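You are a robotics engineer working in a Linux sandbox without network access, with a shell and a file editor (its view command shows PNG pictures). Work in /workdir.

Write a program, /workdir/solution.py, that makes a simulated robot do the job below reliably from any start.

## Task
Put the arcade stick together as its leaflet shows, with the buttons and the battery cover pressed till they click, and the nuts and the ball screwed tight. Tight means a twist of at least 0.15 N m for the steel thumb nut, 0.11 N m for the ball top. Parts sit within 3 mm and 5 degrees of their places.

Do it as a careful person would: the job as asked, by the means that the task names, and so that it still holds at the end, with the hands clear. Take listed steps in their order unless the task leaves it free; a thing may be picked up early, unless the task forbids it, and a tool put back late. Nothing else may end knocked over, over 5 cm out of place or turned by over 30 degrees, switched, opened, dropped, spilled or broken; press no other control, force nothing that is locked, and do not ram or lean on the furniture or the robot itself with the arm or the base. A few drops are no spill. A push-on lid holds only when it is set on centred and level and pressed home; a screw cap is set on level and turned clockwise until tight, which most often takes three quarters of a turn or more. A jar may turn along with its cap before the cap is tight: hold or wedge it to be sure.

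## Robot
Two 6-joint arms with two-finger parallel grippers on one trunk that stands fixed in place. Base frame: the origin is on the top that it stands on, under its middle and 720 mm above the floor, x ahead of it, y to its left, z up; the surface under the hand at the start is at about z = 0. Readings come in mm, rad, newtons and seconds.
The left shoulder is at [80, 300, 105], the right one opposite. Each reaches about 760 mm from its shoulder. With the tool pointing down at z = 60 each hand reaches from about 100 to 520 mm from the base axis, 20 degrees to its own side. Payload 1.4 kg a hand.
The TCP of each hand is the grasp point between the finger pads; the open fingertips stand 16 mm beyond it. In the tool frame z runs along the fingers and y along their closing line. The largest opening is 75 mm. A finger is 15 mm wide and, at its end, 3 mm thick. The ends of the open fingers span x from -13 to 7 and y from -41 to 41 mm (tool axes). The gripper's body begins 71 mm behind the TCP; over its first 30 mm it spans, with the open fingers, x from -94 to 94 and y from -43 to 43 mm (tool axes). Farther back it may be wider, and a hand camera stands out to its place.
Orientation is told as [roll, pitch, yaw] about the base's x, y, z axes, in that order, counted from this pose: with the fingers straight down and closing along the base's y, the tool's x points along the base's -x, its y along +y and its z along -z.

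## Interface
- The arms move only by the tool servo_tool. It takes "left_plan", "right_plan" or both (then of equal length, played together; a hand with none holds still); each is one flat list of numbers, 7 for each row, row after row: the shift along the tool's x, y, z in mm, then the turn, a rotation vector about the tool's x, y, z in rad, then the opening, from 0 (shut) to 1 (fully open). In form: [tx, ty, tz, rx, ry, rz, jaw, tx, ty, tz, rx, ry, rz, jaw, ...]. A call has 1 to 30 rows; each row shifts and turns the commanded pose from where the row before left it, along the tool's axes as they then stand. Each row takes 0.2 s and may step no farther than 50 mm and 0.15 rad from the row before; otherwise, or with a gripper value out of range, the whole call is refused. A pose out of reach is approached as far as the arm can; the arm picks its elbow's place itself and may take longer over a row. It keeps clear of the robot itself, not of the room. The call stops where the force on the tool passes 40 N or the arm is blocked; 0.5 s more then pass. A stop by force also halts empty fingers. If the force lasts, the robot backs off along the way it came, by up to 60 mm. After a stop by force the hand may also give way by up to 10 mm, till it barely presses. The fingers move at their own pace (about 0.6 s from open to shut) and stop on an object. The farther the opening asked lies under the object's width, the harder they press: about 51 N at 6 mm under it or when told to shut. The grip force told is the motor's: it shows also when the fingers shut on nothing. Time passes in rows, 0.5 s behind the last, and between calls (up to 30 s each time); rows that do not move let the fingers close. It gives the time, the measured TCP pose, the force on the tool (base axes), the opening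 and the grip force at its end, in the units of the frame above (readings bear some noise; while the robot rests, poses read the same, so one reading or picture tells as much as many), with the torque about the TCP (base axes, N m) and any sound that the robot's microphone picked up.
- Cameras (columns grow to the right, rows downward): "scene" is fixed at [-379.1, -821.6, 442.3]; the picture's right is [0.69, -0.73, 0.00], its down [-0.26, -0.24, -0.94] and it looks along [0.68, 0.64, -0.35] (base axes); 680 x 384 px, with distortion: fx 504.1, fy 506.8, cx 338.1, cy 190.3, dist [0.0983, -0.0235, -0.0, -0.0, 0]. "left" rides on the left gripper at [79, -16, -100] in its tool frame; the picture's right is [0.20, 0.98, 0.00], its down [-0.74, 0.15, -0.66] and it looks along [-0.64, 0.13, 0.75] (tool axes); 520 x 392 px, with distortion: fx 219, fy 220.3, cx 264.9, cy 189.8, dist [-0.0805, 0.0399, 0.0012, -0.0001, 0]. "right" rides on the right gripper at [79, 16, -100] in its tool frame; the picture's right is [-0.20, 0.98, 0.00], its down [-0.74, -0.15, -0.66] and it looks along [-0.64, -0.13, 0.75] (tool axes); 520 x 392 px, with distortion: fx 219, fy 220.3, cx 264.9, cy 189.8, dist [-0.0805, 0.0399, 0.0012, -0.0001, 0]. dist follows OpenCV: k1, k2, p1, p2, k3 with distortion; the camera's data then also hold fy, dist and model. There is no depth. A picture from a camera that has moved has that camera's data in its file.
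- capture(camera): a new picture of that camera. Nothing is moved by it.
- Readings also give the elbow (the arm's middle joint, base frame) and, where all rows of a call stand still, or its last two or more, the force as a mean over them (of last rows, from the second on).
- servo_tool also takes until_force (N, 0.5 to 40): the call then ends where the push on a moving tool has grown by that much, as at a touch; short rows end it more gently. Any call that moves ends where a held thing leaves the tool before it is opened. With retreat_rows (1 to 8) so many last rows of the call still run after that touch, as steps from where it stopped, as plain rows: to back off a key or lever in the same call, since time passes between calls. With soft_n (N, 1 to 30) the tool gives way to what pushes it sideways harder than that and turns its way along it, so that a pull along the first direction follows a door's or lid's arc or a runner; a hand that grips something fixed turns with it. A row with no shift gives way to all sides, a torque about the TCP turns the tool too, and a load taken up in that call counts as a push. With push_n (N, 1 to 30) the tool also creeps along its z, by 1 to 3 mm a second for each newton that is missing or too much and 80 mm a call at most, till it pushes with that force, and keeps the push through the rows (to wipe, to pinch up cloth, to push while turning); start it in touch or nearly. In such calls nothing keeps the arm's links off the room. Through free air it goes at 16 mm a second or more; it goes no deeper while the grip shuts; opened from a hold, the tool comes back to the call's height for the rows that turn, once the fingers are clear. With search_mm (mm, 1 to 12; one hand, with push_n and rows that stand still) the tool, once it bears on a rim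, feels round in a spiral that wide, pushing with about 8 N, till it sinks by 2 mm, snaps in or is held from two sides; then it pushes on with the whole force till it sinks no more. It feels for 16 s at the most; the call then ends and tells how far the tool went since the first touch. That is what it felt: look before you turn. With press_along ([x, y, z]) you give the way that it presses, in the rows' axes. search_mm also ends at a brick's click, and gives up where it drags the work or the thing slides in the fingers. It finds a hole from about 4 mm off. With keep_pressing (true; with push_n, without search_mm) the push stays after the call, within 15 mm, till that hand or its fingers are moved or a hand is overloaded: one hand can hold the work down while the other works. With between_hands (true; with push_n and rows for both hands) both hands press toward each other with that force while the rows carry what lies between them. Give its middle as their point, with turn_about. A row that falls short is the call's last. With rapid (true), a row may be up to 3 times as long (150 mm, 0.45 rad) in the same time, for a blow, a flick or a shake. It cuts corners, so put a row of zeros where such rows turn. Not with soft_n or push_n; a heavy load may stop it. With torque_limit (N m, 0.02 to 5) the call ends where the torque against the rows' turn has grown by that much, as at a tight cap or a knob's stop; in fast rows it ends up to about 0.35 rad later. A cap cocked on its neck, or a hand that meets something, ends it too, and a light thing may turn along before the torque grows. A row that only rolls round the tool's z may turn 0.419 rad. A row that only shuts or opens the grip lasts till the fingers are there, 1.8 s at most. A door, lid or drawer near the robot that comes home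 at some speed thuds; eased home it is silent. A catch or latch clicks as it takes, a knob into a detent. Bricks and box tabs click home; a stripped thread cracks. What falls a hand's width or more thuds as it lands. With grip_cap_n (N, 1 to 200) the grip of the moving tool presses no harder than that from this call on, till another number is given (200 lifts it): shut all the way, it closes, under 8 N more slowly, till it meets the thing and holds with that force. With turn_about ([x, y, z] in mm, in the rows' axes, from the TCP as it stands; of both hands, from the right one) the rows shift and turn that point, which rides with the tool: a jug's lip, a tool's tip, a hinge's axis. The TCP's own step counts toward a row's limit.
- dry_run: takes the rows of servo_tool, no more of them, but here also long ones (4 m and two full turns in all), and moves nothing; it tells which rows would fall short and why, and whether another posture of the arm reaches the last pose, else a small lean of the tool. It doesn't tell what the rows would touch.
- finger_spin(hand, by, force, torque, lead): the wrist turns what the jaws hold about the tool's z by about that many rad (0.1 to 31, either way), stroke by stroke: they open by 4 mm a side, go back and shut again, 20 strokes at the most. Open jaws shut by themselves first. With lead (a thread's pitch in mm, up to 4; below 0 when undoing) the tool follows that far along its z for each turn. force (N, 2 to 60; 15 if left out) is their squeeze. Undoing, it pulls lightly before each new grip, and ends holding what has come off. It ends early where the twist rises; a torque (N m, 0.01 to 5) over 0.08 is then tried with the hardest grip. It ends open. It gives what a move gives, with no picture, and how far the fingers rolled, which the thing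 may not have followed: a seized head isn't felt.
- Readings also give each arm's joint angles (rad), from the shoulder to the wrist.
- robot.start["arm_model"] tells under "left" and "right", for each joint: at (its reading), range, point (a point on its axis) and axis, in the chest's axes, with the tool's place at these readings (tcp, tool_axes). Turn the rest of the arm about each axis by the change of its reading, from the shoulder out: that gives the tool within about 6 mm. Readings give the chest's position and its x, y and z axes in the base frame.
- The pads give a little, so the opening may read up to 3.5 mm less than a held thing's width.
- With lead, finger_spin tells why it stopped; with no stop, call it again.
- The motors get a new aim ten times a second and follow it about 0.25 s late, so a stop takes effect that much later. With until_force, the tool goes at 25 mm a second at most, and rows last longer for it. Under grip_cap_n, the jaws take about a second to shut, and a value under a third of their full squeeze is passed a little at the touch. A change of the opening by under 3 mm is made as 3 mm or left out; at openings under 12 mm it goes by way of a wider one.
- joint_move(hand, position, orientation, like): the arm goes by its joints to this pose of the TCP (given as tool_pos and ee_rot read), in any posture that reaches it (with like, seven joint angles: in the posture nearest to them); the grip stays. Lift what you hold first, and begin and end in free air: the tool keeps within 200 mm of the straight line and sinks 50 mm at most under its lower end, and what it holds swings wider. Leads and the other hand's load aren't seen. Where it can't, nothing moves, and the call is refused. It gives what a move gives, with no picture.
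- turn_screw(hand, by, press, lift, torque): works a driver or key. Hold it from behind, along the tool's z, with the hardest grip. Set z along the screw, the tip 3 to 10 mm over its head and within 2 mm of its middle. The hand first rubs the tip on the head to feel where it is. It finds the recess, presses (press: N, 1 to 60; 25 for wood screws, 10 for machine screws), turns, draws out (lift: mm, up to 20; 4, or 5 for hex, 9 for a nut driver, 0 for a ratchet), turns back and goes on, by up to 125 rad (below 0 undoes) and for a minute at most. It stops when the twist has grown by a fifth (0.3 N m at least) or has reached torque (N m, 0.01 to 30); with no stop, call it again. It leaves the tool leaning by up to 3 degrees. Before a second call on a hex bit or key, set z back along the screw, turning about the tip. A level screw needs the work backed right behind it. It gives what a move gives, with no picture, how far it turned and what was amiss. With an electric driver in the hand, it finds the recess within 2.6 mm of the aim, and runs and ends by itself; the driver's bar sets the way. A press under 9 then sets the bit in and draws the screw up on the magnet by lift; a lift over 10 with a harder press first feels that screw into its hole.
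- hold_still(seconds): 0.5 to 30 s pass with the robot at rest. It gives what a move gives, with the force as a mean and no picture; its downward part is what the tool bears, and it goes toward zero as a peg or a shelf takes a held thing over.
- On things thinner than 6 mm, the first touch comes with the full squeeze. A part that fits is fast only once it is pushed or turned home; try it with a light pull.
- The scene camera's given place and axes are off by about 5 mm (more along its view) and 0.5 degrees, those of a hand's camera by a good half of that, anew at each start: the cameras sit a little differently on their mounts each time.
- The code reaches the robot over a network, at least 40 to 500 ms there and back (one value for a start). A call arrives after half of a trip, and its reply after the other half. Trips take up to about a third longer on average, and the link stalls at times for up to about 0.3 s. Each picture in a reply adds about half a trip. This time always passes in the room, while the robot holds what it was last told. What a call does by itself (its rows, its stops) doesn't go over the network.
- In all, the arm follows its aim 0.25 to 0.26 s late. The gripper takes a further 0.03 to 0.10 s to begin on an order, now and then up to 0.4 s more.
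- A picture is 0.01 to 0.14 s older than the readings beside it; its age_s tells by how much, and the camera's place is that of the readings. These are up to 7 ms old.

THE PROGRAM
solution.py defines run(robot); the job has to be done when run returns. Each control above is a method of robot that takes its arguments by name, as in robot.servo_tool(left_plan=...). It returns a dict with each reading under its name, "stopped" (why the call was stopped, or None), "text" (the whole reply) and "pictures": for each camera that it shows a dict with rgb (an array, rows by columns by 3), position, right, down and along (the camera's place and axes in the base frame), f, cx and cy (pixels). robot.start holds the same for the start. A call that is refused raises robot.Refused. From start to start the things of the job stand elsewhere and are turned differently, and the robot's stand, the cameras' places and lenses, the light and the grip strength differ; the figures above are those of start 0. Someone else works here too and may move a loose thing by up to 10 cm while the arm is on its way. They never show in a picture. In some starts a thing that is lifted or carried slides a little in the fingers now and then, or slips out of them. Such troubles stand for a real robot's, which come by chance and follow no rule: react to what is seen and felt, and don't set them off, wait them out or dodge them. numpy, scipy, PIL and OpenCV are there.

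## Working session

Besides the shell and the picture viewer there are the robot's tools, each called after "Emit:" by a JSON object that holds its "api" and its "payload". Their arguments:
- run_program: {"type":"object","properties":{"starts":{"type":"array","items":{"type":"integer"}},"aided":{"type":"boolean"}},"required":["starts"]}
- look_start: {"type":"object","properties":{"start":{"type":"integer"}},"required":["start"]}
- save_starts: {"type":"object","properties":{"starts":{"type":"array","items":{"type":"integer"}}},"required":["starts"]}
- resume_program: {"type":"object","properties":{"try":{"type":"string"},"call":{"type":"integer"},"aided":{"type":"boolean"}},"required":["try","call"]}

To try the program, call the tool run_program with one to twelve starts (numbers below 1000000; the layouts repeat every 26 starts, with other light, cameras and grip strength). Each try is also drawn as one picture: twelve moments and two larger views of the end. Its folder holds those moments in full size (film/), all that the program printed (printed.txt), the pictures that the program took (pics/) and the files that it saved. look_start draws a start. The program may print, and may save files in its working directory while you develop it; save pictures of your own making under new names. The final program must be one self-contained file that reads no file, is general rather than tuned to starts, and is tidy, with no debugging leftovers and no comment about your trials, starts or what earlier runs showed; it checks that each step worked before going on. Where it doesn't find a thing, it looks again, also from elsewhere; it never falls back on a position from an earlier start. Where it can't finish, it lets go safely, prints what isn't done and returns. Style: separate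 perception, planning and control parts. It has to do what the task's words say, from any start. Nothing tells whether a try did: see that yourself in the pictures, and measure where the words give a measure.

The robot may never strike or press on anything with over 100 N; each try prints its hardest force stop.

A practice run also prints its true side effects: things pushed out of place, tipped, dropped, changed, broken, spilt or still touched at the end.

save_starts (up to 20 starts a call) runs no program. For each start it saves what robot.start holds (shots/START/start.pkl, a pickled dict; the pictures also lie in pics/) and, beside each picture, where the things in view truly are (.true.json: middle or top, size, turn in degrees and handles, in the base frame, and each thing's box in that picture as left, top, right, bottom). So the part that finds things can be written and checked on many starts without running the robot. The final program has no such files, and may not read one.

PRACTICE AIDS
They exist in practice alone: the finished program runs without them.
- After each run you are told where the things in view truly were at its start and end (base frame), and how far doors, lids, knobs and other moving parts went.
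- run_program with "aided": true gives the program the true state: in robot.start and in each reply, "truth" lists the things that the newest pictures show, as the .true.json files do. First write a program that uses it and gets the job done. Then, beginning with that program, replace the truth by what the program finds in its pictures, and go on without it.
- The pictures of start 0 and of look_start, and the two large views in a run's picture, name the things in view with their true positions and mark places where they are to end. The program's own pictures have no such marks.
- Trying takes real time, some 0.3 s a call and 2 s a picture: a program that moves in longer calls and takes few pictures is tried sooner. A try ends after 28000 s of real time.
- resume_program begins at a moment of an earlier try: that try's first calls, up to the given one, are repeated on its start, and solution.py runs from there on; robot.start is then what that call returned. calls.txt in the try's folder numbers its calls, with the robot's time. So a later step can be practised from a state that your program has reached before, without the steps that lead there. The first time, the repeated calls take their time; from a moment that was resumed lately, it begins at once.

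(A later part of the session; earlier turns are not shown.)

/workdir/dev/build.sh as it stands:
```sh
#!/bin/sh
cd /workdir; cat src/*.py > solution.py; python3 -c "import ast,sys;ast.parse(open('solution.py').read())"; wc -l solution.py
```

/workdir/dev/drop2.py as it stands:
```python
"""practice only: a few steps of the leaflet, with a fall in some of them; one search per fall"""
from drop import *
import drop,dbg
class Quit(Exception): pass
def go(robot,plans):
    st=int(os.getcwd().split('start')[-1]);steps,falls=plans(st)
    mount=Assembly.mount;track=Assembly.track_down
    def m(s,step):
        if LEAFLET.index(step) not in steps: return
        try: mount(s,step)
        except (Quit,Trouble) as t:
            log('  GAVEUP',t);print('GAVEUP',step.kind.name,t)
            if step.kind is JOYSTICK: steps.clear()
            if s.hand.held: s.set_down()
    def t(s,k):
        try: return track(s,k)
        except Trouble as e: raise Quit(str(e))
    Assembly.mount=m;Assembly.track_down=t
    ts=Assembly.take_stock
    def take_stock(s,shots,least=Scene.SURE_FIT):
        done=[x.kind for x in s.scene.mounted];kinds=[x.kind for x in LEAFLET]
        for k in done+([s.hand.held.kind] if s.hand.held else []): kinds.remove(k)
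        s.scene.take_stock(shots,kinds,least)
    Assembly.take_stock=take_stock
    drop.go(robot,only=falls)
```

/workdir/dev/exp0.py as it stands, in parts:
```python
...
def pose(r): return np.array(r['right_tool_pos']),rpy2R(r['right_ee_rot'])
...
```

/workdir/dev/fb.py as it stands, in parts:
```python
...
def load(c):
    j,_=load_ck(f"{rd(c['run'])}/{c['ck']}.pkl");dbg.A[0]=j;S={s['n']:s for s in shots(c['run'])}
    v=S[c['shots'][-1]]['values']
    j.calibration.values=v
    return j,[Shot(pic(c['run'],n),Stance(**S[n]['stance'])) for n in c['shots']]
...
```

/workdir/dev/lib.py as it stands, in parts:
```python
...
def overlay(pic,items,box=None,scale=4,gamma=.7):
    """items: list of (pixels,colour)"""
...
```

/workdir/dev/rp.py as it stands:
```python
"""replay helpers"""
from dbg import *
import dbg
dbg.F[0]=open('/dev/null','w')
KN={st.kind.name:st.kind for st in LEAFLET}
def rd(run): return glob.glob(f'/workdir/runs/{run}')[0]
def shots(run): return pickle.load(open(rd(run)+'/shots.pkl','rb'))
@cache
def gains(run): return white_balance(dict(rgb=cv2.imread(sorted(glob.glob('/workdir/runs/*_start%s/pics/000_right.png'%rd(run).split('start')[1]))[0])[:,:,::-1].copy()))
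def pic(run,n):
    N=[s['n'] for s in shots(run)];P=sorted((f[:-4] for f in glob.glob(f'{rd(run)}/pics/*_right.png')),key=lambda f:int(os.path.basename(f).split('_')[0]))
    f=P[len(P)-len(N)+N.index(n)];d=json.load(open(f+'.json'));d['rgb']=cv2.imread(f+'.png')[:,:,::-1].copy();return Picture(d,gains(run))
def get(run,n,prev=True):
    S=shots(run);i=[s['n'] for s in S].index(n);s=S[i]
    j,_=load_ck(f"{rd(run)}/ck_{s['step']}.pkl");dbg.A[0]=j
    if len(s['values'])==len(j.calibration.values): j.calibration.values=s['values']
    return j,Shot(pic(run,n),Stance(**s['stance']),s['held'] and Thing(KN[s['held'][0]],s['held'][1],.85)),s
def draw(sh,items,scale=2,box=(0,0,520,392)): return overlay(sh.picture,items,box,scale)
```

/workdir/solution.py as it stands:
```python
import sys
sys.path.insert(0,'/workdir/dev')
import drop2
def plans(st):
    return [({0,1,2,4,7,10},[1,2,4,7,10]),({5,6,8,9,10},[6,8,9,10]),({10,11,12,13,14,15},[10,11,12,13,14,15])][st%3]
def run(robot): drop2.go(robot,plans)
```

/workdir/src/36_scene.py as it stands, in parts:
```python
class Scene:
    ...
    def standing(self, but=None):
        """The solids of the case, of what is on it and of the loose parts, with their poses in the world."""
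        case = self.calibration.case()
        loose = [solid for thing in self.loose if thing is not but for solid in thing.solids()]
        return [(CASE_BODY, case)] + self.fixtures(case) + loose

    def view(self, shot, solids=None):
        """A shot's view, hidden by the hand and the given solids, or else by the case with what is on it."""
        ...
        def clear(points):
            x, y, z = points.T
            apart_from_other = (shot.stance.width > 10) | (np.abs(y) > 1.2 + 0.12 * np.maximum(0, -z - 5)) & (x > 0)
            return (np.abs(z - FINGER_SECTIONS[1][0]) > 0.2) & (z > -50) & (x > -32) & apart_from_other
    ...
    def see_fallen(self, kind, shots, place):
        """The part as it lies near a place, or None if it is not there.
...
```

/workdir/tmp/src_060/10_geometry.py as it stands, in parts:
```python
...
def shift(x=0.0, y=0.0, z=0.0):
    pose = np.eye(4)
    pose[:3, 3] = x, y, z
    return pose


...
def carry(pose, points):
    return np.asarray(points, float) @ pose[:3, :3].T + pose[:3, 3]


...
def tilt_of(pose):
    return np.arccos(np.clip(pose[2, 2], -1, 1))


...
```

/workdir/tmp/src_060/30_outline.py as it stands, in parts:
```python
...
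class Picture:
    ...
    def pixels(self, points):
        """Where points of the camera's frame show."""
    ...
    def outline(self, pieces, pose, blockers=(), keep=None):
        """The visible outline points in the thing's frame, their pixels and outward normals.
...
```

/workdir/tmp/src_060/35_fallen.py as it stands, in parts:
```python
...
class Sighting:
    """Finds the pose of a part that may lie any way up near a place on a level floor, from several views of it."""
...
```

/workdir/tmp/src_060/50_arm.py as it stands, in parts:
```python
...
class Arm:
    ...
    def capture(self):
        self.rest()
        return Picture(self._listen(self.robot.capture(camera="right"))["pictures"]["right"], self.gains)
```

```bash
cd /workdir; export OMP_NUM_THREADS=1; sh dev/build.sh; cp solution.py tmp/solution_061.py; cd dev; cat > t70.py <<'E'
from fb import *
import multiprocessing as mp
G=[];_g=Sighting.guesses
def g_(s,sh):
    r=_g(s,sh);G.extend(r);return r
Sighting.guesses=g_
def one(a):
    run,ck,last,place=a
    ns=[int(m[1]) for l in open(f'/workdir/runs/{run}/debug.txt') if (m:=re.match(r'  shot #(\d+)',l)) and int(m[1])<=last][-4:]
    j,sh=load(dict(run=run,ck=ck,shots=ns));G.clear();t=j.scene.see_fallen(BALL,sh,shift(*place))
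    out=[(round(g.weight),round(g.likeness),round(g.thing.score,2),round(tilt_of(g.thing.pose)/DEG),g.thing.pose[:3,2].round(1).tolist()) for g in sorted(G,key=lambda g:-g.weight)[:9]]
    row=[];best=max(G,key=lambda g:g.thing.score).thing
    for s in sh:
        v=j.scene.view(s,j.scene.standing());p=s.picture.pixels(carry(v.back@best.pose,[0,0,15]));R=30
        row.append(cv2.resize(overlay(s.picture,[(s.picture.outline(BALL.pieces,v.back@best.pose,v.blockers)[1],(0,255,0))],(p[0]-R,p[1]-R,p[0]+R,p[1]+R),230/2/R),(230,230)))
    return out,np.hstack(row)
R=mp.Pool(2).map(one,[('060_start146','ck_r6',1046,(480,124,0)),('060_start155','ck_r6',972,(378,-101,0)),('060_start149','ck_r8',2260,(318,-71,46))],1)
for o,_ in R: print(*o,sep='\n');print()
cv2.imwrite('/workdir/tmp/m.png',np.vstack([r[1] for r in R]))
E
time python t70.py
```

```text
2093 solution.py
(122, 157, np.float64(0.87), 0, [-0.0, 0.0, 1.0])
(110, 165, np.float64(0.91), 95, [-0.7, -0.7, -0.1])
(110, 167, np.float64(0.9), 91, [-0.6, -0.8, -0.0])
(109, 165, np.float64(0.9), 91, [-0.6, -0.8, -0.0])
(109, 167, np.float64(0.9), 96, [-0.7, -0.7, -0.1])
(109, 167, np.float64(0.9), 93, [-0.7, -0.7, -0.1])
(109, 167, np.float64(0.9), 96, [-0.7, -0.7, -0.1])
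(108, 165, np.float64(0.9), 95, [-0.7, -0.7, -0.1])
(108, 165, np.float64(0.9), 93, [-0.7, -0.7, -0.1])

(69, 121, np.float64(0.74), 0, [-0.0, -0.0, 1.0])
(63, 113, np.float64(0.7), 166, [0.2, -0.2, -1.0])
(57, 120, np.float64(0.77), 43, [0.3, -0.6, 0.7])
(56, 119, np.float64(0.72), 147, [0.5, 0.2, -0.8])
(56, 119, np.float64(0.72), 144, [0.5, 0.2, -0.8])
(55, 129, np.float64(0.7), 105, [-0.5, -0.8, -0.3])
(55, 129, np.float64(0.7), 105, [-0.5, -0.8, -0.3])
(55, 120, np.float64(0.75), 47, [0.5, -0.6, 0.7])
(55, 121, np.float64(0.75), 14, [0.2, -0.2, 1.0])

(125, 168, np.float64(0.91), 0, [0.0, -0.0, 1.0])
(105, 151, np.float64(0.8), 179, [0.0, 0.0, -1.0])
(100, 161, np.float64(0.93), 46, [-0.6, -0.3, 0.7])
(99, 159, np.float64(0.93), 35, [-0.6, -0.0, 0.8])
(98, 161, np.float64(0.92), 33, [-0.5, -0.2, 0.8])
(98, 159, np.float64(0.92), 44, [-0.7, -0.1, 0.7])
(98, 157, np.float64(0.93), 54, [-0.6, -0.5, 0.6])
(98, 168, np.float64(0.9), 2, [0.0, -0.0, 1.0])
(98, 168, np.float64(0.9), 2, [0.0, -0.0, 1.0])

real	0m13.092s
user	0m23.100s
sys	0m0.228s
```

View /workdir/tmp/m.png

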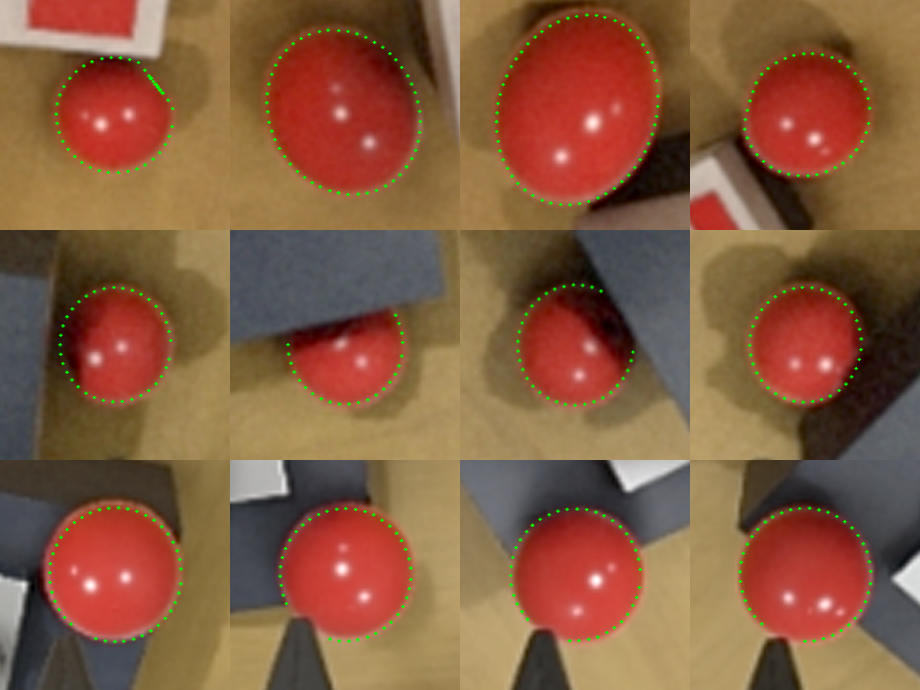

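```bash
cd /workdir; cmp solution.py tmp/solution_061.py && echo same; grep -n -i -E "debug|trial|pickle|open\(|truth|/workdir|start [0-9]" solution.py; awk 'length>120' solution.py | wc -l; python -c "import solution" && echo imports; rm -rf __pycache__
```

```text
same
0
imports
```

Emit:
{"api": "run_program", "payload": {"starts": [440,441,442,443,444,445,446,447,448,449]}}

```text
start 440: the program ran to its end; ended at 1845 s after 1190 calls; force stops 0; side effects: none; picture: runs/061_start440/film.png
truly, at the start (base frame, mm): arcade stick case middle [336.0, -145.0, 32.0], turned -93.0 degrees; joystick unit middle [481.0, -113.0, 38.0], turned 0.0 degrees; shaft sleeve middle [494.0, 6.0, 17.0], turned -106.0 degrees; dust washer middle [198.0, 10.0, 6.0], turned -64.0 degrees; battery cover middle [274.0, -386.0, 7.0], turned -86.0 degrees; white arcade button middle [278.0, -479.0, 14.0], turned -79.0 degrees; white arcade button middle [330.0, -490.0, 14.0], turned -91.0 degrees; red arcade button middle [343.0, -335.0, 14.0], turned -95.0 degrees; yellow arcade button middle [402.0, -397.0, 14.0], turned -82.0 degrees; green arcade button middle [473.0, -232.0, 14.0], turned -120.0 degrees; blue arcade button middle [329.0, -406.0, 14.0], turned -91.0 degrees; orange arcade button middle [482.0, -323.0, 14.0], turned -64.0 degrees; purple arcade button middle [500.0, -407.0, 14.0], turned -94.0 degrees; steel thumb nut middle [221.0, 107.0, 5.0], turned -68.0 degrees; steel thumb nut middle [328.0, 94.0, 5.0], turned -63.0 degrees; ball top middle [449.0, 67.0, 16.0], turned -60.0 degrees
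truly, at the end (base frame, mm): arcade stick case middle [336.0, -145.0, 32.0], turned -93.0 degrees; joystick unit middle [333.0, -57.0, 62.0], turned 86.0 degrees; shaft sleeve middle [333.0, -57.0, 71.0], turned 27.0 degrees; dust washer middle [334.0, -57.0, 60.0], turned -81.0 degrees; battery cover middle [396.0, -134.0, 53.0], turned 87.0 degrees; white arcade button middle [393.0, -254.0, 45.0], turned -52.0 degrees; white arcade button middle [396.0, -210.0, 45.0], turned -79.0 degrees; red arcade button middle [338.0, -149.0, 45.0], turned -83.0 degrees; yellow arcade button middle [343.0, -197.0, 45.0], turned -70.0 degrees; green arcade button middle [339.0, -245.0, 45.0], turned -108.0 degrees; blue arcade button middle [284.0, -142.0, 45.0], turned -19.0 degrees; orange arcade button middle [289.0, -190.0, 45.0], turned -22.0 degrees; purple arcade button middle [285.0, -238.0, 45.0], turned 38.0 degrees; steel thumb nut middle [288.0, -54.0, 58.0], turned -178.0 degrees; steel thumb nut middle [376.0, -59.0, 58.0], turned -141.0 degrees; ball top middle [333.0, -57.0, 106.0], turned -78.0 degrees
The arcade stick is put together.

start 441: the program ran to its end; ended at 1817 s after 1066 calls; force stops 0; side effects: none; picture: runs/061_start441/film.png
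truly, at the start (base frame, mm): arcade stick case middle [267.0, -204.0, 32.0], turned -93.0 degrees; joystick unit middle [428.0, -206.0, 38.0], turned 1.0 degrees; dust washer middle [211.0, 2.0, 6.0], turned -104.0 degrees; battery pack middle [227.0, -509.0, 17.0], turned -80.0 degrees; battery cover middle [219.0, -393.0, 7.0], turned -77.0 degrees; white arcade button middle [294.0, -521.0, 14.0], turned -81.0 degrees; white arcade button middle [346.0, -530.0, 14.0], turned -89.0 degrees; red arcade button middle [291.0, -389.0, 14.0], turned -100.0 degrees; yellow arcade button middle [334.0, -463.0, 14.0], turned -90.0 degrees; green arcade button middle [356.0, -390.0, 14.0], turned -91.0 degrees; blue arcade button middle [280.0, -452.0, 14.0], turned -87.0 degrees; orange arcade button middle [444.0, -376.0, 14.0], turned -82.0 degrees; purple arcade button middle [430.0, -433.0, 14.0], turned -89.0 degrees; steel thumb nut middle [255.0, 71.0, 5.0], turned -128.0 degrees; steel thumb nut middle [448.0, 43.0, 5.0], turned -63.0 degrees; ball top middle [430.0, -85.0, 16.0], turned -123.0 degrees
truly, at the end (base frame, mm): arcade stick case middle [267.0, -204.0, 32.0], turned -93.0 degrees; joystick unit middle [263.0, -116.0, 62.0], turned 87.0 degrees; battery cover middle [326.0, -193.0, 53.0], turned 87.0 degrees; white arcade button middle [325.0, -313.0, 45.0], turned -52.0 degrees; white arcade button middle [327.0, -269.0, 45.0], turned -63.0 degrees; red arcade button middle [268.0, -208.0, 45.0], turned -72.0 degrees; yellow arcade button middle [274.0, -256.0, 45.0], turned -63.0 degrees; green arcade button middle [270.0, -304.0, 45.0], turned -79.0 degrees; blue arcade button middle [215.0, -202.0, 45.0], turned -44.0 degrees; orange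 arcade button middle [220.0, -250.0, 45.0], turned -11.0 degrees; purple arcade button middle [216.0, -298.0, 45.0], turned -93.0 degrees; steel thumb nut middle [307.0, -118.0, 58.0], turned -128.0 degrees; ball top middle [263.0, -116.0, 106.0], turned -171.0 degrees; cover plate middle [408.0, 350.0, 7.0], turned -90.0 degrees; switchboard base middle [303.0, 350.0, 37.0], turned -90.0 degrees; red indicator module middle [398.0, 145.0, 19.0], turned -90.0 degrees
The arcade stick is put together.

start 442: the program ran to its end; ended at 1806 s after 1090 calls; force stops 0; side effects: none; picture: runs/061_start442/film.png
truly, at the start (base frame, mm): arcade stick case middle [242.0, -205.0, 32.0], turned -84.0 degrees; joystick unit middle [412.0, -234.0, 38.0], turned -28.0 degrees; shaft sleeve middle [405.0, -120.0, 17.0], turned -68.0 degrees; dust washer middle [250.0, -5.0, 6.0], turned -71.0 degrees; battery pack middle [122.0, -494.0, 17.0], turned -125.0 degrees; battery cover middle [224.0, -448.0, 7.0], turned -80.0 degrees; white arcade button middle [475.0, -505.0, 14.0], turned -83.0 degrees; red arcade button middle [290.0, -395.0, 14.0], turned -93.0 degrees; yellow arcade button middle [359.0, -459.0, 14.0], turned -94.0 degrees; green arcade button middle [356.0, -404.0, 14.0], turned -78.0 degrees; blue arcade button middle [299.0, -460.0, 14.0], turned -95.0 degrees; orange arcade button middle [436.0, -333.0, 14.0], turned -101.0 degrees; purple arcade button middle [435.0, -412.0, 14.0], turned -69.0 degrees; steel thumb nut middle [293.0, 62.0, 5.0], turned -61.0 degrees; steel thumb nut middle [228.0, 64.0, 5.0], turned -93.0 degrees; ball top middle [397.0, -45.0, 16.0], turned -108.0 degrees
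truly, at the end (base frame, mm): arcade stick case middle [242.0, -205.0, 32.0], turned -84.0 degrees; joystick unit middle [226.0, -118.0, 62.0], turned -84.0 degrees; shaft sleeve middle [226.0, -118.0, 71.0], turned -77.0 degrees; dust washer middle [227.0, -119.0, 60.0], turned -80.0 degrees; battery cover middle [299.0, -185.0, 53.0], turned 96.0 degrees; white arcade button middle [311.0, -260.0, 45.0], turned -54.0 degrees; white arcade button middle [315.0, -304.0, 45.0], turned -54.0 degrees; red arcade button middle [244.0, -208.0, 45.0], turned -42.0 degrees; yellow arcade button middle [257.0, -255.0, 45.0], turned -58.0 degrees; green arcade button middle [260.0, -303.0, 45.0], turned -57.0 degrees; blue arcade button middle [190.0, -210.0, 45.0], turned -59.0 degrees; orange arcade button middle [203.0, -257.0, 45.0], turned -35.0 degrees; purple arcade button middle [206.0, -305.0, 45.0], turned -63.0 degrees; steel thumb nut middle [269.0, -113.0, 58.0], turned -70.0 degrees; steel thumb nut middle [182.0, -122.0, 58.0], turned -114.0 degrees; ball top middle [226.0, -118.0, 106.0], turned -87.0 degrees
Trying again: the joystick unit slipped out of the fingers.
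The arcade stick is put together.

start 443: the program ran to its end; ended at 2048 s after 1334 calls; force stops 0; side effects: none; picture: runs/061_start443/film.png
truly, at the start (base frame, mm): arcade stick case middle [298.0, -205.0, 32.0], turned -92.0 degrees; joystick unit middle [438.0, -155.0, 38.0], turned 0.0 degrees; shaft sleeve middle [325.0, -33.0, 17.0], turned -103.0 degrees; dust washer middle [144.0, -14.0, 6.0], turned -67.0 degrees; battery pack middle [116.0, -416.0, 17.0], turned -75.0 degrees; battery cover middle [164.0, -283.0, 7.0], turned -82.0 degrees; white arcade button middle [197.0, -517.0, 14.0], turned -61.0 degrees; white arcade button middle [337.0, -528.0, 14.0], turned -105.0 degrees; red arcade button middle [285.0, -394.0, 14.0], turned -76.0 degrees; yellow arcade button middle [337.0, -447.0, 14.0], turned -88.0 degrees; green arcade button middle [352.0, -382.0, 14.0], turned -90.0 degrees; blue arcade button middle [222.0, -437.0, 14.0], turned -116.0 degrees; orange arcade button middle [430.0, -356.0, 14.0], turned -60.0 degrees; purple arcade button middle [389.0, -436.0, 14.0], turned -93.0 degrees; steel thumb nut middle [303.0, 33.0, 5.0], turned -127.0 degrees; steel thumb nut middle [425.0, 43.0, 5.0], turned -82.0 degrees
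truly, at the end (base frame, mm): arcade stick case middle [298.0, -205.0, 32.0], turned -92.0 degrees; joystick unit middle [293.0, -116.0, 62.0], turned -92.0 degrees; shaft sleeve middle [294.0, -116.0, 71.0], turned -122.0 degrees; dust washer middle [295.0, -116.0, 60.0], turned -145.0 degrees; battery cover middle [357.0, -193.0, 53.0], turned -92.0 degrees; white arcade button middle [357.0, -313.0, 45.0], turned 26.0 degrees; white arcade button middle [359.0, -269.0, 45.0], turned -92.0 degrees; red arcade button middle [300.0, -209.0, 45.0], turned -33.0 degrees; yellow arcade button middle [306.0, -257.0, 45.0], turned -61.0 degrees; green arcade button middle [302.0, -305.0, 45.0], turned -92.0 degrees; blue arcade button middle [246.0, -203.0, 45.0], turned -58.0 degrees; orange arcade button middle [252.0, -251.0, 45.0], turned -2.0 degrees; purple arcade button middle [249.0, -299.0, 45.0], turned -65.0 degrees; steel thumb nut middle [249.0, -115.0, 58.0], turned 138.0 degrees; steel thumb nut middle [337.0, -118.0, 58.0], turned -121.0 degrees; ball top middle [293.0, -116.0, 106.0], turned -95.0 degrees
Trying again: the battery cover does not go in.
The arcade stick is put together.

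start 444: the program ran to its end; ended at 2369 s after 1413 calls; force stops 0; side effects: none; picture: runs/061_start444/film.png
truly, at the start (base frame, mm): arcade stick case middle [292.0, -161.0, 32.0], turned -97.0 degrees; joystick unit middle [475.0, -178.0, 38.0], turned -7.0 degrees; shaft sleeve middle [466.0, -29.0, 17.0], turned -113.0 degrees; dust washer middle [263.0, 84.0, 6.0], turned -95.0 degrees; battery pack middle [254.0, -441.0, 17.0], turned -112.0 degrees; battery cover middle [138.0, -239.0, 7.0], turned -103.0 degrees; white arcade button middle [366.0, -478.0, 14.0], turned -90.0 degrees; white arcade button middle [475.0, -480.0, 14.0], turned -87.0 degrees; red arcade button middle [264.0, -355.0, 14.0], turned -112.0 degrees; yellow arcade button middle [393.0, -408.0, 14.0], turned -68.0 degrees; green arcade button middle [374.0, -343.0, 14.0], turned -74.0 degrees; blue arcade button middle [318.0, -416.0, 14.0], turned -82.0 degrees; orange arcade button middle [467.0, -292.0, 14.0], turned -121.0 degrees; purple arcade button middle [454.0, -390.0, 14.0], turned -95.0 degrees; steel thumb nut middle [355.0, 103.0, 5.0], turned -93.0 degrees; steel thumb nut middle [424.0, 61.0, 5.0], turned -65.0 degrees
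truly, at the end (base frame, mm): arcade stick case middle [292.0, -161.0, 32.0], turned -97.0 degrees; joystick unit middle [293.0, -73.0, 62.0], turned 83.0 degrees; shaft sleeve middle [294.0, -73.0, 71.0], turned -90.0 degrees; dust washer middle [294.0, -73.0, 60.0], turned -58.0 degrees; battery cover middle [352.0, -154.0, 53.0], turned 83.0 degrees; white arcade button middle [347.0, -230.0, 45.0], turned -67.0 degrees; white arcade button middle [342.0, -273.0, 45.0], turned -49.0 degrees; red arcade button middle [293.0, -165.0, 45.0], turned -89.0 degrees; yellow arcade button middle [296.0, -213.0, 45.0], turned -15.0 degrees; green arcade button middle [288.0, -261.0, 45.0], turned -67.0 degrees; blue arcade button middle [240.0, -154.0, 45.0], turned 11.0 degrees; orange arcade button middle [242.0, -203.0, 45.0], turned -113.0 degrees; purple arcade button middle [235.0, -251.0, 45.0], turned -57.0 degrees; steel thumb nut middle [250.0, -67.0, 58.0], turned 56.0 degrees; steel thumb nut middle [338.0, -77.0, 58.0], turned -58.0 degrees; ball top middle [293.0, -73.0, 106.0], turned -96.0 degrees
Trying again: the battery pack slipped out of the fingers.
Trying again: the blue button slipped out of the fingers.
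Trying again: the thumb nut slipped out of the fingers.
The arcade stick is put together.

start 445: the program ran to its end; ended at 1714 s after 1053 calls; force stops 0; side effects: none; picture: runs/061_start445/film.png
truly, at the start (base frame, mm): arcade stick case middle [272.0, -206.0, 32.0], turned -99.0 degrees; joystick unit middle [440.0, -150.0, 38.0], turned 1.0 degrees; shaft sleeve middle [224.0, -13.0, 17.0], turned -78.0 degrees; dust washer middle [107.0, -83.0, 6.0], turned -61.0 degrees; battery pack middle [132.0, -405.0, 17.0], turned -74.0 degrees; battery cover middle [213.0, -453.0, 7.0], turned -104.0 degrees; white arcade button middle [288.0, -505.0, 14.0], turned -122.0 degrees; white arcade button middle [443.0, -414.0, 14.0], turned -52.0 degrees; red arcade button middle [288.0, -392.0, 14.0], turned -95.0 degrees; yellow arcade button middle [360.0, -451.0, 14.0], turned -94.0 degrees; green arcade button middle [359.0, -388.0, 14.0], turned -89.0 degrees; blue arcade button middle [297.0, -447.0, 14.0], turned -105.0 degrees; orange arcade button middle [427.0, -332.0, 14.0], turned -104.0 degrees; purple arcade button middle [450.0, -476.0, 14.0], turned -81.0 degrees; steel thumb nut middle [231.0, 62.0, 5.0], turned -112.0 degrees; steel thumb nut middle [289.0, 62.0, 5.0], turned -74.0 degrees
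truly, at the end (base frame, mm): arcade stick case middle [272.0, -206.0, 32.0], turned -99.0 degrees; joystick unit middle [278.0, -118.0, 62.0], turned 81.0 degrees; battery cover middle [332.0, -201.0, 53.0], turned 81.0 degrees; white arcade button middle [317.0, -320.0, 45.0], turned -102.0 degrees; white arcade button middle [324.0, -277.0, 45.0], turned -1.0 degrees; red arcade button middle [273.0, -210.0, 45.0], turned -73.0 degrees; yellow arcade button middle [273.0, -259.0, 45.0], turned -72.0 degrees; green arcade button middle [264.0, -306.0, 45.0], turned -68.0 degrees; blue arcade button middle [220.0, -198.0, 45.0], turned -24.0 degrees; orange arcade button middle [221.0, -247.0, 45.0], turned -9.0 degrees; purple arcade button middle [211.0, -294.0, 45.0], turned -75.0 degrees; steel thumb nut middle [321.0, -125.0, 58.0], turned -123.0 degrees; cover plate middle [408.0, 350.0, 7.0], turned -90.0 degrees; switchboard base middle [303.0, 350.0, 37.0], turned -90.0 degrees; red indicator module middle [398.0, 145.0, 19.0], turned -90.0 degrees; rocker module middle [318.0, 145.0, 19.0], turned -90.0 degrees
The arcade stick is put together.

start 446: the program ran to its end; ended at 1616 s after 1136 calls; force stops 0; side effects: none; picture: runs/061_start446/film.png
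truly, at the start (base frame, mm): arcade stick case middle [251.0, -213.0, 32.0], turned -94.0 degrees; joystick unit middle [415.0, -250.0, 38.0], turned 26.0 degrees; shaft sleeve middle [359.0, -40.0, 17.0], turned -61.0 degrees; dust washer middle [117.0, -25.0, 6.0], turned -73.0 degrees; battery pack middle [115.0, -424.0, 17.0], turned -125.0 degrees; battery cover middle [187.0, -420.0, 7.0], turned -101.0 degrees; white arcade button middle [261.0, -518.0, 14.0], turned -78.0 degrees; white arcade button middle [341.0, -531.0, 14.0], turned -78.0 degrees; red arcade button middle [287.0, -393.0, 14.0], turned -89.0 degrees; yellow arcade button middle [357.0, -461.0, 14.0], turned -105.0 degrees; green arcade button middle [359.0, -398.0, 14.0], turned -96.0 degrees; blue arcade button middle [290.0, -465.0, 14.0], turned -72.0 degrees; orange arcade button middle [432.0, -378.0, 14.0], turned -99.0 degrees; purple arcade button middle [432.0, -482.0, 14.0], turned -71.0 degrees; steel thumb nut middle [294.0, 16.0, 5.0], turned -86.0 degrees; steel thumb nut middle [428.0, -83.0, 5.0], turned -66.0 degrees
truly, at the end (base frame, mm): arcade stick case middle [251.0, -213.0, 32.0], turned -94.0 degrees; joystick unit middle [249.0, -126.0, 62.0], turned 86.0 degrees; dust washer middle [248.0, -127.0, 60.0], turned -108.0 degrees; battery cover middle [311.0, -204.0, 53.0], turned 86.0 degrees; white arcade button middle [309.0, -280.0, 45.0], turned -38.0 degrees; white arcade button middle [306.0, -324.0, 45.0], turned -68.0 degrees; red arcade button middle [252.0, -217.0, 45.0], turned -64.0 degrees; yellow arcade button middle [257.0, -266.0, 45.0], turned -80.0 degrees; green arcade button middle [251.0, -314.0, 45.0], turned -86.0 degrees; blue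 arcade button middle [199.0, -209.0, 45.0], turned -31.0 degrees; orange arcade button middle [203.0, -258.0, 45.0], turned -58.0 degrees; purple arcade button middle [198.0, -306.0, 45.0], turned -136.0 degrees; steel thumb nut middle [293.0, -128.0, 58.0], turned -122.0 degrees; steel thumb nut middle [205.0, -122.0, 58.0], turned -153.0 degrees; ball top middle [249.0, -126.0, 106.0], turned -131.0 degrees; cover plate middle [408.0, 350.0, 7.0], turned -90.0 degrees
The arcade stick is put together.

start 447: the program ran to its end; ended at 1640 s after 1068 calls; force stops 0; side effects: none; picture: runs/061_start447/film.png
truly, at the start (base frame, mm): arcade stick case middle [240.0, -211.0, 32.0], turned -87.0 degrees; joystick unit middle [408.0, -177.0, 38.0], turned -1.0 degrees; shaft sleeve middle [330.0, -31.0, 17.0], turned -55.0 degrees; dust washer middle [150.0, -12.0, 6.0], turned -74.0 degrees; battery pack middle [119.0, -457.0, 17.0], turned -69.0 degrees; battery cover middle [221.0, -454.0, 7.0], turned -98.0 degrees; white arcade button middle [278.0, -508.0, 14.0], turned -74.0 degrees; white arcade button middle [371.0, -534.0, 14.0], turned -92.0 degrees; red arcade button middle [399.0, -334.0, 14.0], turned -122.0 degrees; yellow arcade button middle [336.0, -468.0, 14.0], turned -89.0 degrees; green arcade button middle [340.0, -402.0, 14.0], turned -85.0 degrees; blue arcade button middle [283.0, -422.0, 14.0], turned -93.0 degrees; orange arcade button middle [430.0, -401.0, 14.0], turned -109.0 degrees; purple arcade button middle [457.0, -488.0, 14.0], turned -127.0 degrees; steel thumb nut middle [238.0, 43.0, 5.0], turned -73.0 degrees; steel thumb nut middle [341.0, 55.0, 5.0], turned -117.0 degrees
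truly, at the end (base frame, mm): arcade stick case middle [240.0, -211.0, 32.0], turned -87.0 degrees; joystick unit middle [227.0, -124.0, 62.0], turned 92.0 degrees; shaft sleeve middle [228.0, -123.0, 71.0], turned -69.0 degrees; dust washer middle [229.0, -123.0, 60.0], turned -101.0 degrees; battery cover middle [298.0, -194.0, 53.0], turned 93.0 degrees; white arcade button middle [308.0, -313.0, 45.0], turned -26.0 degrees; white arcade button middle [306.0, -269.0, 45.0], turned -74.0 degrees; red arcade button middle [242.0, -215.0, 45.0], turned -44.0 degrees; yellow arcade button middle [253.0, -262.0, 45.0], turned -57.0 degrees; green arcade button middle [253.0, -310.0, 45.0], turned -67.0 degrees; blue arcade button middle [188.0, -214.0, 45.0], turned -60.0 degrees; orange arcade button middle [198.0, -261.0, 45.0], turned -76.0 degrees; purple arcade button middle [199.0, -309.0, 45.0], turned -140.0 degrees; steel thumb nut middle [183.0, -126.0, 58.0], turned -161.0 degrees; steel thumb nut middle [271.0, -121.0, 58.0], turned -144.0 degrees; ball top middle [227.0, -124.0, 106.0], turned -71.0 degrees
The arcade stick is put together.

start 448: the program ran to its end; ended at 1785 s after 1116 calls; force stops 0; side effects: none; picture: runs/061_start448/film.png
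truly, at the start (base frame, mm): arcade stick case middle [239.0, -211.0, 32.0], turned -91.0 degrees; joystick unit middle [412.0, -201.0, 38.0], turned -7.0 degrees; shaft sleeve middle [404.0, -86.0, 17.0], turned -97.0 degrees; battery pack middle [137.0, -497.0, 17.0], turned -68.0 degrees; battery cover middle [196.0, -407.0, 7.0], turned -100.0 degrees; white arcade button middle [250.0, -515.0, 14.0], turned -104.0 degrees; white arcade button middle [421.0, -479.0, 14.0], turned -101.0 degrees; red arcade button middle [292.0, -394.0, 14.0], turned -95.0 degrees; yellow arcade button middle [357.0, -460.0, 14.0], turned -83.0 degrees; green arcade button middle [447.0, -319.0, 14.0], turned -96.0 degrees; blue arcade button middle [358.0, -388.0, 14.0], turned -111.0 degrees; orange arcade button middle [424.0, -372.0, 14.0], turned -83.0 degrees; purple arcade button middle [474.0, -458.0, 14.0], turned -101.0 degrees; steel thumb nut middle [267.0, 84.0, 5.0], turned -112.0 degrees; steel thumb nut middle [415.0, 55.0, 5.0], turned -72.0 degrees; ball top middle [393.0, -32.0, 16.0], turned -86.0 degrees
truly, at the end (base frame, mm): arcade stick case middle [239.0, -211.0, 32.0], turned -91.0 degrees; joystick unit middle [232.0, -122.0, 62.0], turned 88.0 degrees; shaft sleeve middle [232.0, -122.0, 71.0], turned -67.0 degrees; dust washer middle [232.0, -122.0, 60.0], turned -97.0 degrees; battery cover middle [298.0, -198.0, 53.0], turned 88.0 degrees; white arcade button middle [300.0, -274.0, 45.0], turned -76.0 degrees; white arcade button middle [299.0, -318.0, 45.0], turned -87.0 degrees; red arcade button middle [241.0, -215.0, 45.0], turned -51.0 degrees; yellow arcade button middle [248.0, -263.0, 45.0], turned -54.0 degrees; green arcade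 button middle [244.0, -311.0, 45.0], turned -23.0 degrees; blue arcade button middle [187.0, -209.0, 45.0], turned -97.0 degrees; orange arcade button middle [194.0, -258.0, 45.0], turned -39.0 degrees; purple arcade button middle [190.0, -306.0, 45.0], turned -118.0 degrees; steel thumb nut middle [277.0, -124.0, 58.0], turned 99.0 degrees; ball top middle [232.0, -122.0, 106.0], turned -88.0 degrees; cover plate middle [408.0, 350.0, 7.0], turned -90.0 degrees
The arcade stick is put together.

start 449: the program ran to its end; ended at 1483 s after 1068 calls; force stops 0; side effects: none; picture: runs/061_start449/film.png
truly, at the start (base frame, mm): arcade stick case middle [296.0, -213.0, 32.0], turned -95.0 degrees; joystick unit middle [467.0, -208.0, 38.0], turned 20.0 degrees; shaft sleeve middle [421.0, 0.0, 17.0], turned -91.0 degrees; dust washer middle [217.0, -23.0, 6.0], turned -94.0 degrees; battery pack middle [197.0, -503.0, 17.0], turned -63.0 degrees; battery cover middle [264.0, -426.0, 7.0], turned -91.0 degrees; white arcade button middle [499.0, -491.0, 14.0], turned -79.0 degrees; white arcade button middle [360.0, -533.0, 14.0], turned -99.0 degrees; red arcade button middle [317.0, -388.0, 14.0], turned -90.0 degrees; yellow arcade button middle [400.0, -463.0, 14.0], turned -87.0 degrees; green arcade button middle [449.0, -329.0, 14.0], turned -68.0 degrees; blue arcade button middle [322.0, -443.0, 14.0], turned -73.0 degrees; orange arcade button middle [437.0, -395.0, 14.0], turned -81.0 degrees; purple arcade button middle [379.0, -411.0, 14.0], turned -81.0 degrees; steel thumb nut middle [288.0, 60.0, 5.0], turned -89.0 degrees; steel thumb nut middle [478.0, 6.0, 5.0], turned -65.0 degrees
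truly, at the end (base frame, mm): arcade stick case middle [295.0, -213.0, 32.0], turned -95.0 degrees; joystick unit middle [296.0, -124.0, 62.0], turned 84.0 degrees; shaft sleeve middle [295.0, -124.0, 71.0], turned 171.0 degrees; dust washer middle [296.0, -125.0, 60.0], turned -115.0 degrees; battery cover middle [355.0, -204.0, 53.0], turned 85.0 degrees; white arcade button middle [349.0, -324.0, 45.0], turned -55.0 degrees; white arcade button middle [353.0, -280.0, 45.0], turned -90.0 degrees; red arcade button middle [297.0, -217.0, 45.0], turned -81.0 degrees; yellow arcade button middle [301.0, -265.0, 45.0], turned -64.0 degrees; green arcade button middle [295.0, -313.0, 45.0], turned -74.0 degrees; blue arcade button middle [244.0, -208.0, 45.0], turned -34.0 degrees; orange arcade button middle [248.0, -257.0, 45.0], turned -72.0 degrees; purple arcade button middle [241.0, -305.0, 45.0], turned -72.0 degrees; steel thumb nut middle [251.0, -121.0, 58.0], turned -108.0 degrees; steel thumb nut middle [339.0, -128.0, 58.0], turned -103.0 degrees; ball top middle [296.0, -124.0, 106.0], turned -43.0 degrees
The arcade stick is put together.
```

```bash
cd /workdir; ls runs/061_start445 runs/061_start445/film; ls runs/061_start445/pics | tail -4; python -c "
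from PIL import Image;print(Image.open('runs/061_start445/film.png').size)"
```

```text
runs/061_start445:
calls.txt
film
film.png
pics
printed.txt
solution.py

runs/061_start445/film:
00_0s.png
01_47s.png
02_100s.png
03_166s.png
04_259s.png
05_398s.png
06_608s.png
07_752s.png
08_929s.png
09_1145s.png
10_1412s.png
11_1714s.png
996_right.json
996_right.png
999_right.json
999_right.png
(1280, 1000)
```

View /workdir/runs/061_start445/film.png

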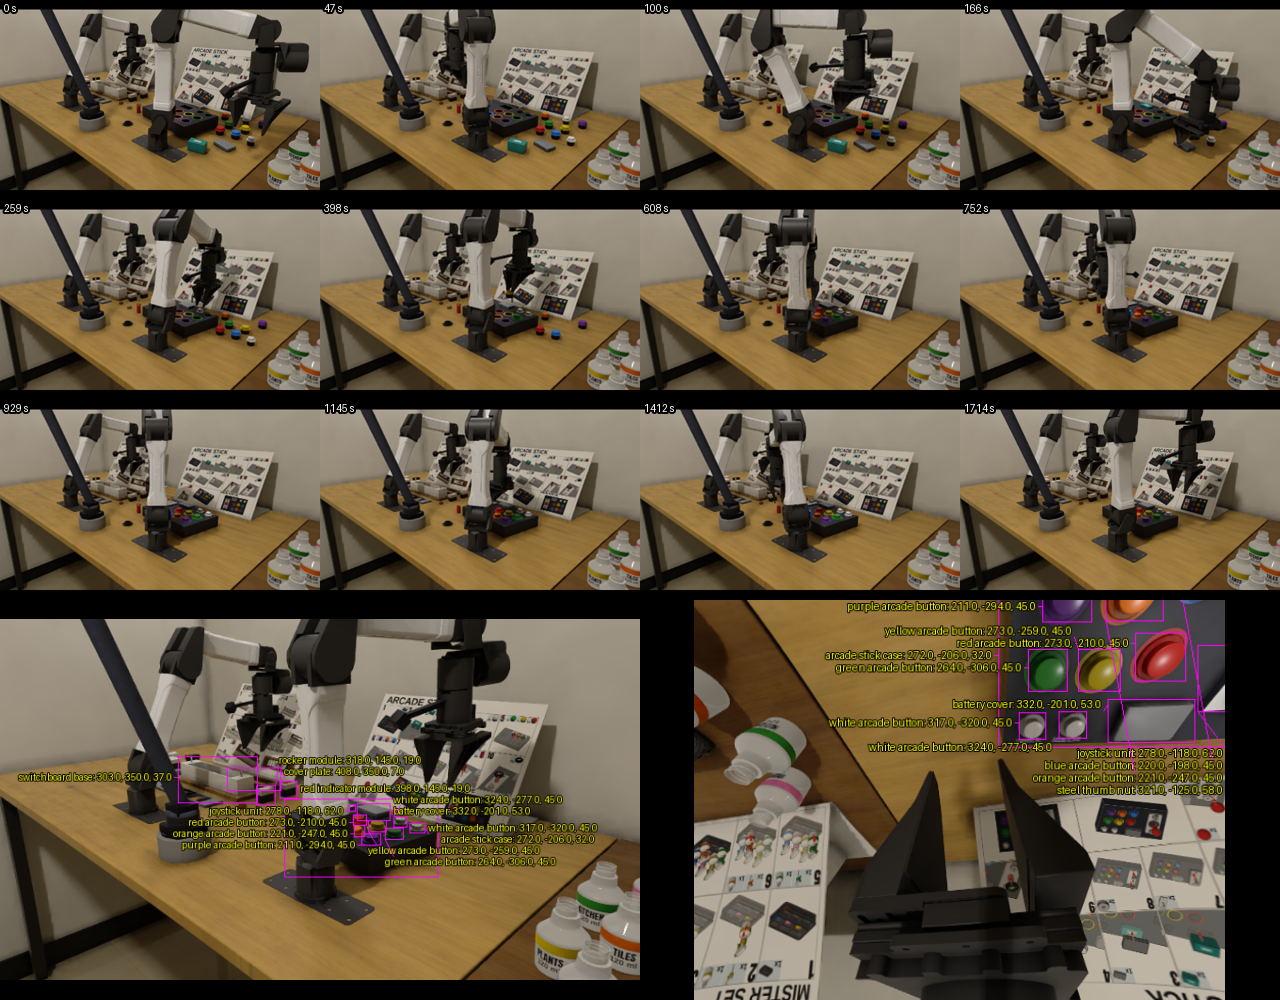

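```bash
cd /workdir; python - <<'E'
import glob,cv2,numpy as np,os
rows=[]
for st in (441,444,445,446,448):
    d=f'runs/061_start{st}';P=sorted(glob.glob(d+'/pics/*_right.png'),key=lambda p:int(os.path.basename(p).split('_')[0]))
    a=[cv2.resize(cv2.imread(p)[:300,60:460],(320,240),interpolation=cv2.INTER_AREA) for p in P[-2:]]
    f=cv2.imread(sorted(glob.glob(d+'/film/11_*'))[0]);h,w=f.shape[:2]
    a.append(cv2.resize(f[int(.35*h):int(.85*h),int(.3*w):int(.3*w)+int(.5*h*1.6)],(384,240),interpolation=cv2.INTER_CUBIC))
    r=np.hstack(a);cv2.putText(r,str(st),(4,22),0,.7,(0,255,255),2);rows.append(r);print(st,[os.path.basename(p) for p in P[-2:]])
cv2.imwrite('tmp/m.png',np.vstack(rows))
E
tail -22 runs/061_start445/calls.txt | cut -c1-220
```

```text
441 ['1053_right.png', '1056_right.png']
444 ['1395_right.png', '1408_right.png']
445 ['1030_right.png', '1042_right.png']
446 ['1116_right.png', '1127_right.png']
448 ['1089_right.png', '1100_right.png']
1032 1674.8 s servo_tool
1033 1676.1 s hold_still
1034 1677.7 s servo_tool
1035 1684.8 s servo_tool
1036 1685.8 s servo_tool
1037 1687.2 s servo_tool
1038 1691.7 s servo_tool
1039 1692.9 s hold_still
1040 1694.0 s servo_tool
1041 1695.3 s hold_still
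1042 1696.3 s servo_tool
1043 1697.6 s hold_still
1044 1698.8 s servo_tool
1045 1699.8 s servo_tool
1046 1700.9 s servo_tool
1047 1701.9 s servo_tool
1048 1703.0 s servo_tool
1049 1704.2 s servo_tool
1050 1705.8 s servo_tool
1051 1707.2 s hold_still
1052 1712.5 s servo_tool
1053 1713.8 s hold_still
```

View /workdir/tmp/m.png

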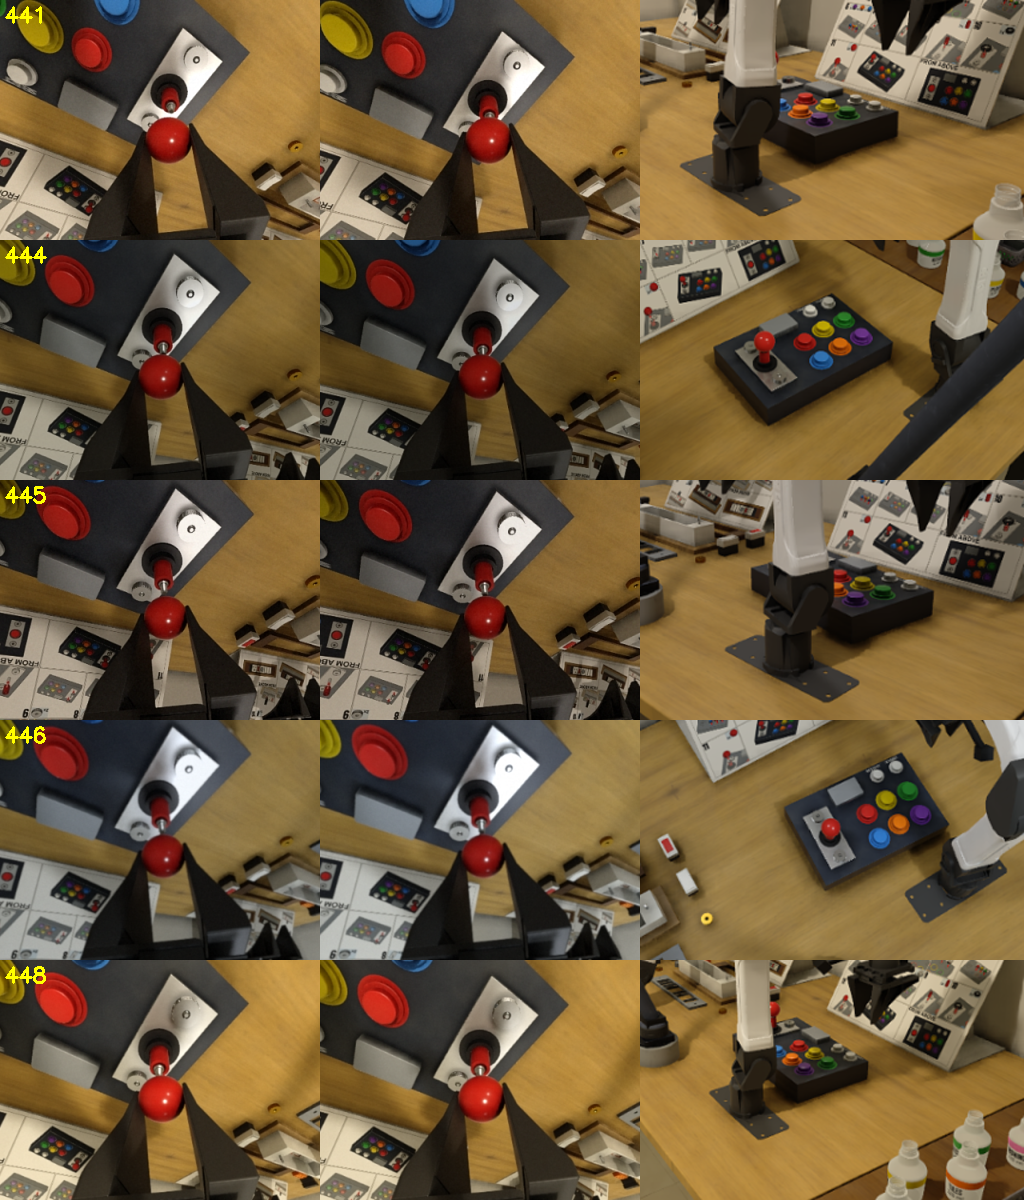

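```bash
cd /workdir; cmp solution.py tmp/solution_061.py; cat > solution.py <<'E'
def run(robot):
    robot.servo_tool(right_plan=[0, 40, 0, 0, 0, 0, 1] * 4)
    for t in robot.capture(camera="right")["truth"]:
        print(t["name"], t["centre"], t["tilt"])
E
```

```text
(no output)
```

Emit:
{"api": "resume_program", "payload": {"try": "061_start445", "call": 1053, "aided": true}}

```text
start 445: the program ran to its end; ended at 1716 s after 2 calls; force stops 0; side effects: none; picture: runs/062_start445/film.png
truly, at the start (base frame, mm): arcade stick case middle [272.0, -206.0, 32.0], turned -99.0 degrees; joystick unit middle [440.0, -150.0, 38.0], turned 1.0 degrees; shaft sleeve middle [224.0, -13.0, 17.0], turned -78.0 degrees; dust washer middle [107.0, -83.0, 6.0], turned -61.0 degrees; battery pack middle [132.0, -405.0, 17.0], turned -74.0 degrees; battery cover middle [213.0, -453.0, 7.0], turned -104.0 degrees; white arcade button middle [288.0, -505.0, 14.0], turned -122.0 degrees; white arcade button middle [443.0, -414.0, 14.0], turned -52.0 degrees; red arcade button middle [288.0, -392.0, 14.0], turned -95.0 degrees; yellow arcade button middle [360.0, -451.0, 14.0], turned -94.0 degrees; green arcade button middle [359.0, -388.0, 14.0], turned -89.0 degrees; blue arcade button middle [297.0, -447.0, 14.0], turned -105.0 degrees; orange arcade button middle [427.0, -332.0, 14.0], turned -104.0 degrees; purple arcade button middle [450.0, -476.0, 14.0], turned -81.0 degrees; steel thumb nut middle [231.0, 62.0, 5.0], turned -112.0 degrees; steel thumb nut middle [289.0, 62.0, 5.0], turned -74.0 degrees
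truly, at the end (base frame, mm): arcade stick case middle [272.0, -206.0, 32.0], turned -99.0 degrees; joystick unit middle [278.0, -118.0, 62.0], turned 81.0 degrees; shaft sleeve middle [278.0, -118.0, 71.0], turned -87.0 degrees; dust washer middle [278.0, -118.0, 60.0], turned -100.0 degrees; battery cover middle [332.0, -201.0, 53.0], turned 81.0 degrees; white arcade button middle [317.0, -320.0, 45.0], turned -102.0 degrees; white arcade button middle [324.0, -277.0, 45.0], turned -1.0 degrees; red arcade button middle [273.0, -210.0, 45.0], turned -73.0 degrees; yellow arcade button middle [273.0, -259.0, 45.0], turned -72.0 degrees; green arcade button middle [264.0, -306.0, 45.0], turned -68.0 degrees; blue arcade button middle [220.0, -198.0, 45.0], turned -24.0 degrees; orange arcade button middle [221.0, -247.0, 45.0], turned -9.0 degrees; purple arcade button middle [211.0, -294.0, 45.0], turned -75.0 degrees; steel thumb nut middle [234.0, -111.0, 58.0], turned -75.0 degrees; steel thumb nut middle [321.0, -125.0, 58.0], turned -123.0 degrees; ball top middle [278.0, -118.0, 106.0], turned -86.0 degrees
arcade stick case [272.0, -206.0, 32.0] 0
joystick unit [278.0, -118.0, 62.0] 0
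shaft sleeve [278.0, -118.0, 71.0] 0
dust washer [278.0, -118.0, 60.0] 0
battery pack [333.0, -202.0, 39.0] 0
battery cover [332.0, -201.0, 53.0] 0
white arcade button [317.0, -320.0, 45.0] 0
white arcade button [324.0, -277.0, 45.0] 0
red arcade button [273.0, -210.0, 45.0] 0
yellow arcade button [273.0, -259.0, 45.0] 0
green arcade button [264.0, -306.0, 45.0] 0
blue arcade button [220.0, -198.0, 45.0] 0
orange arcade button [221.0, -247.0, 45.0] 0
purple arcade button [211.0, -294.0, 45.0] 0
steel thumb nut [234.0, -111.0, 58.0] 0
steel thumb nut [321.0, -125.0, 58.0] 0
```

```bash
cd /workdir; cp tmp/solution_061.py solution.py; cmp solution.py runs/061_start445/solution.py && echo "restored: identical to the tested program"; wc -l solution.py
```

```text
restored: identical to the tested program
2093 solution.py
```

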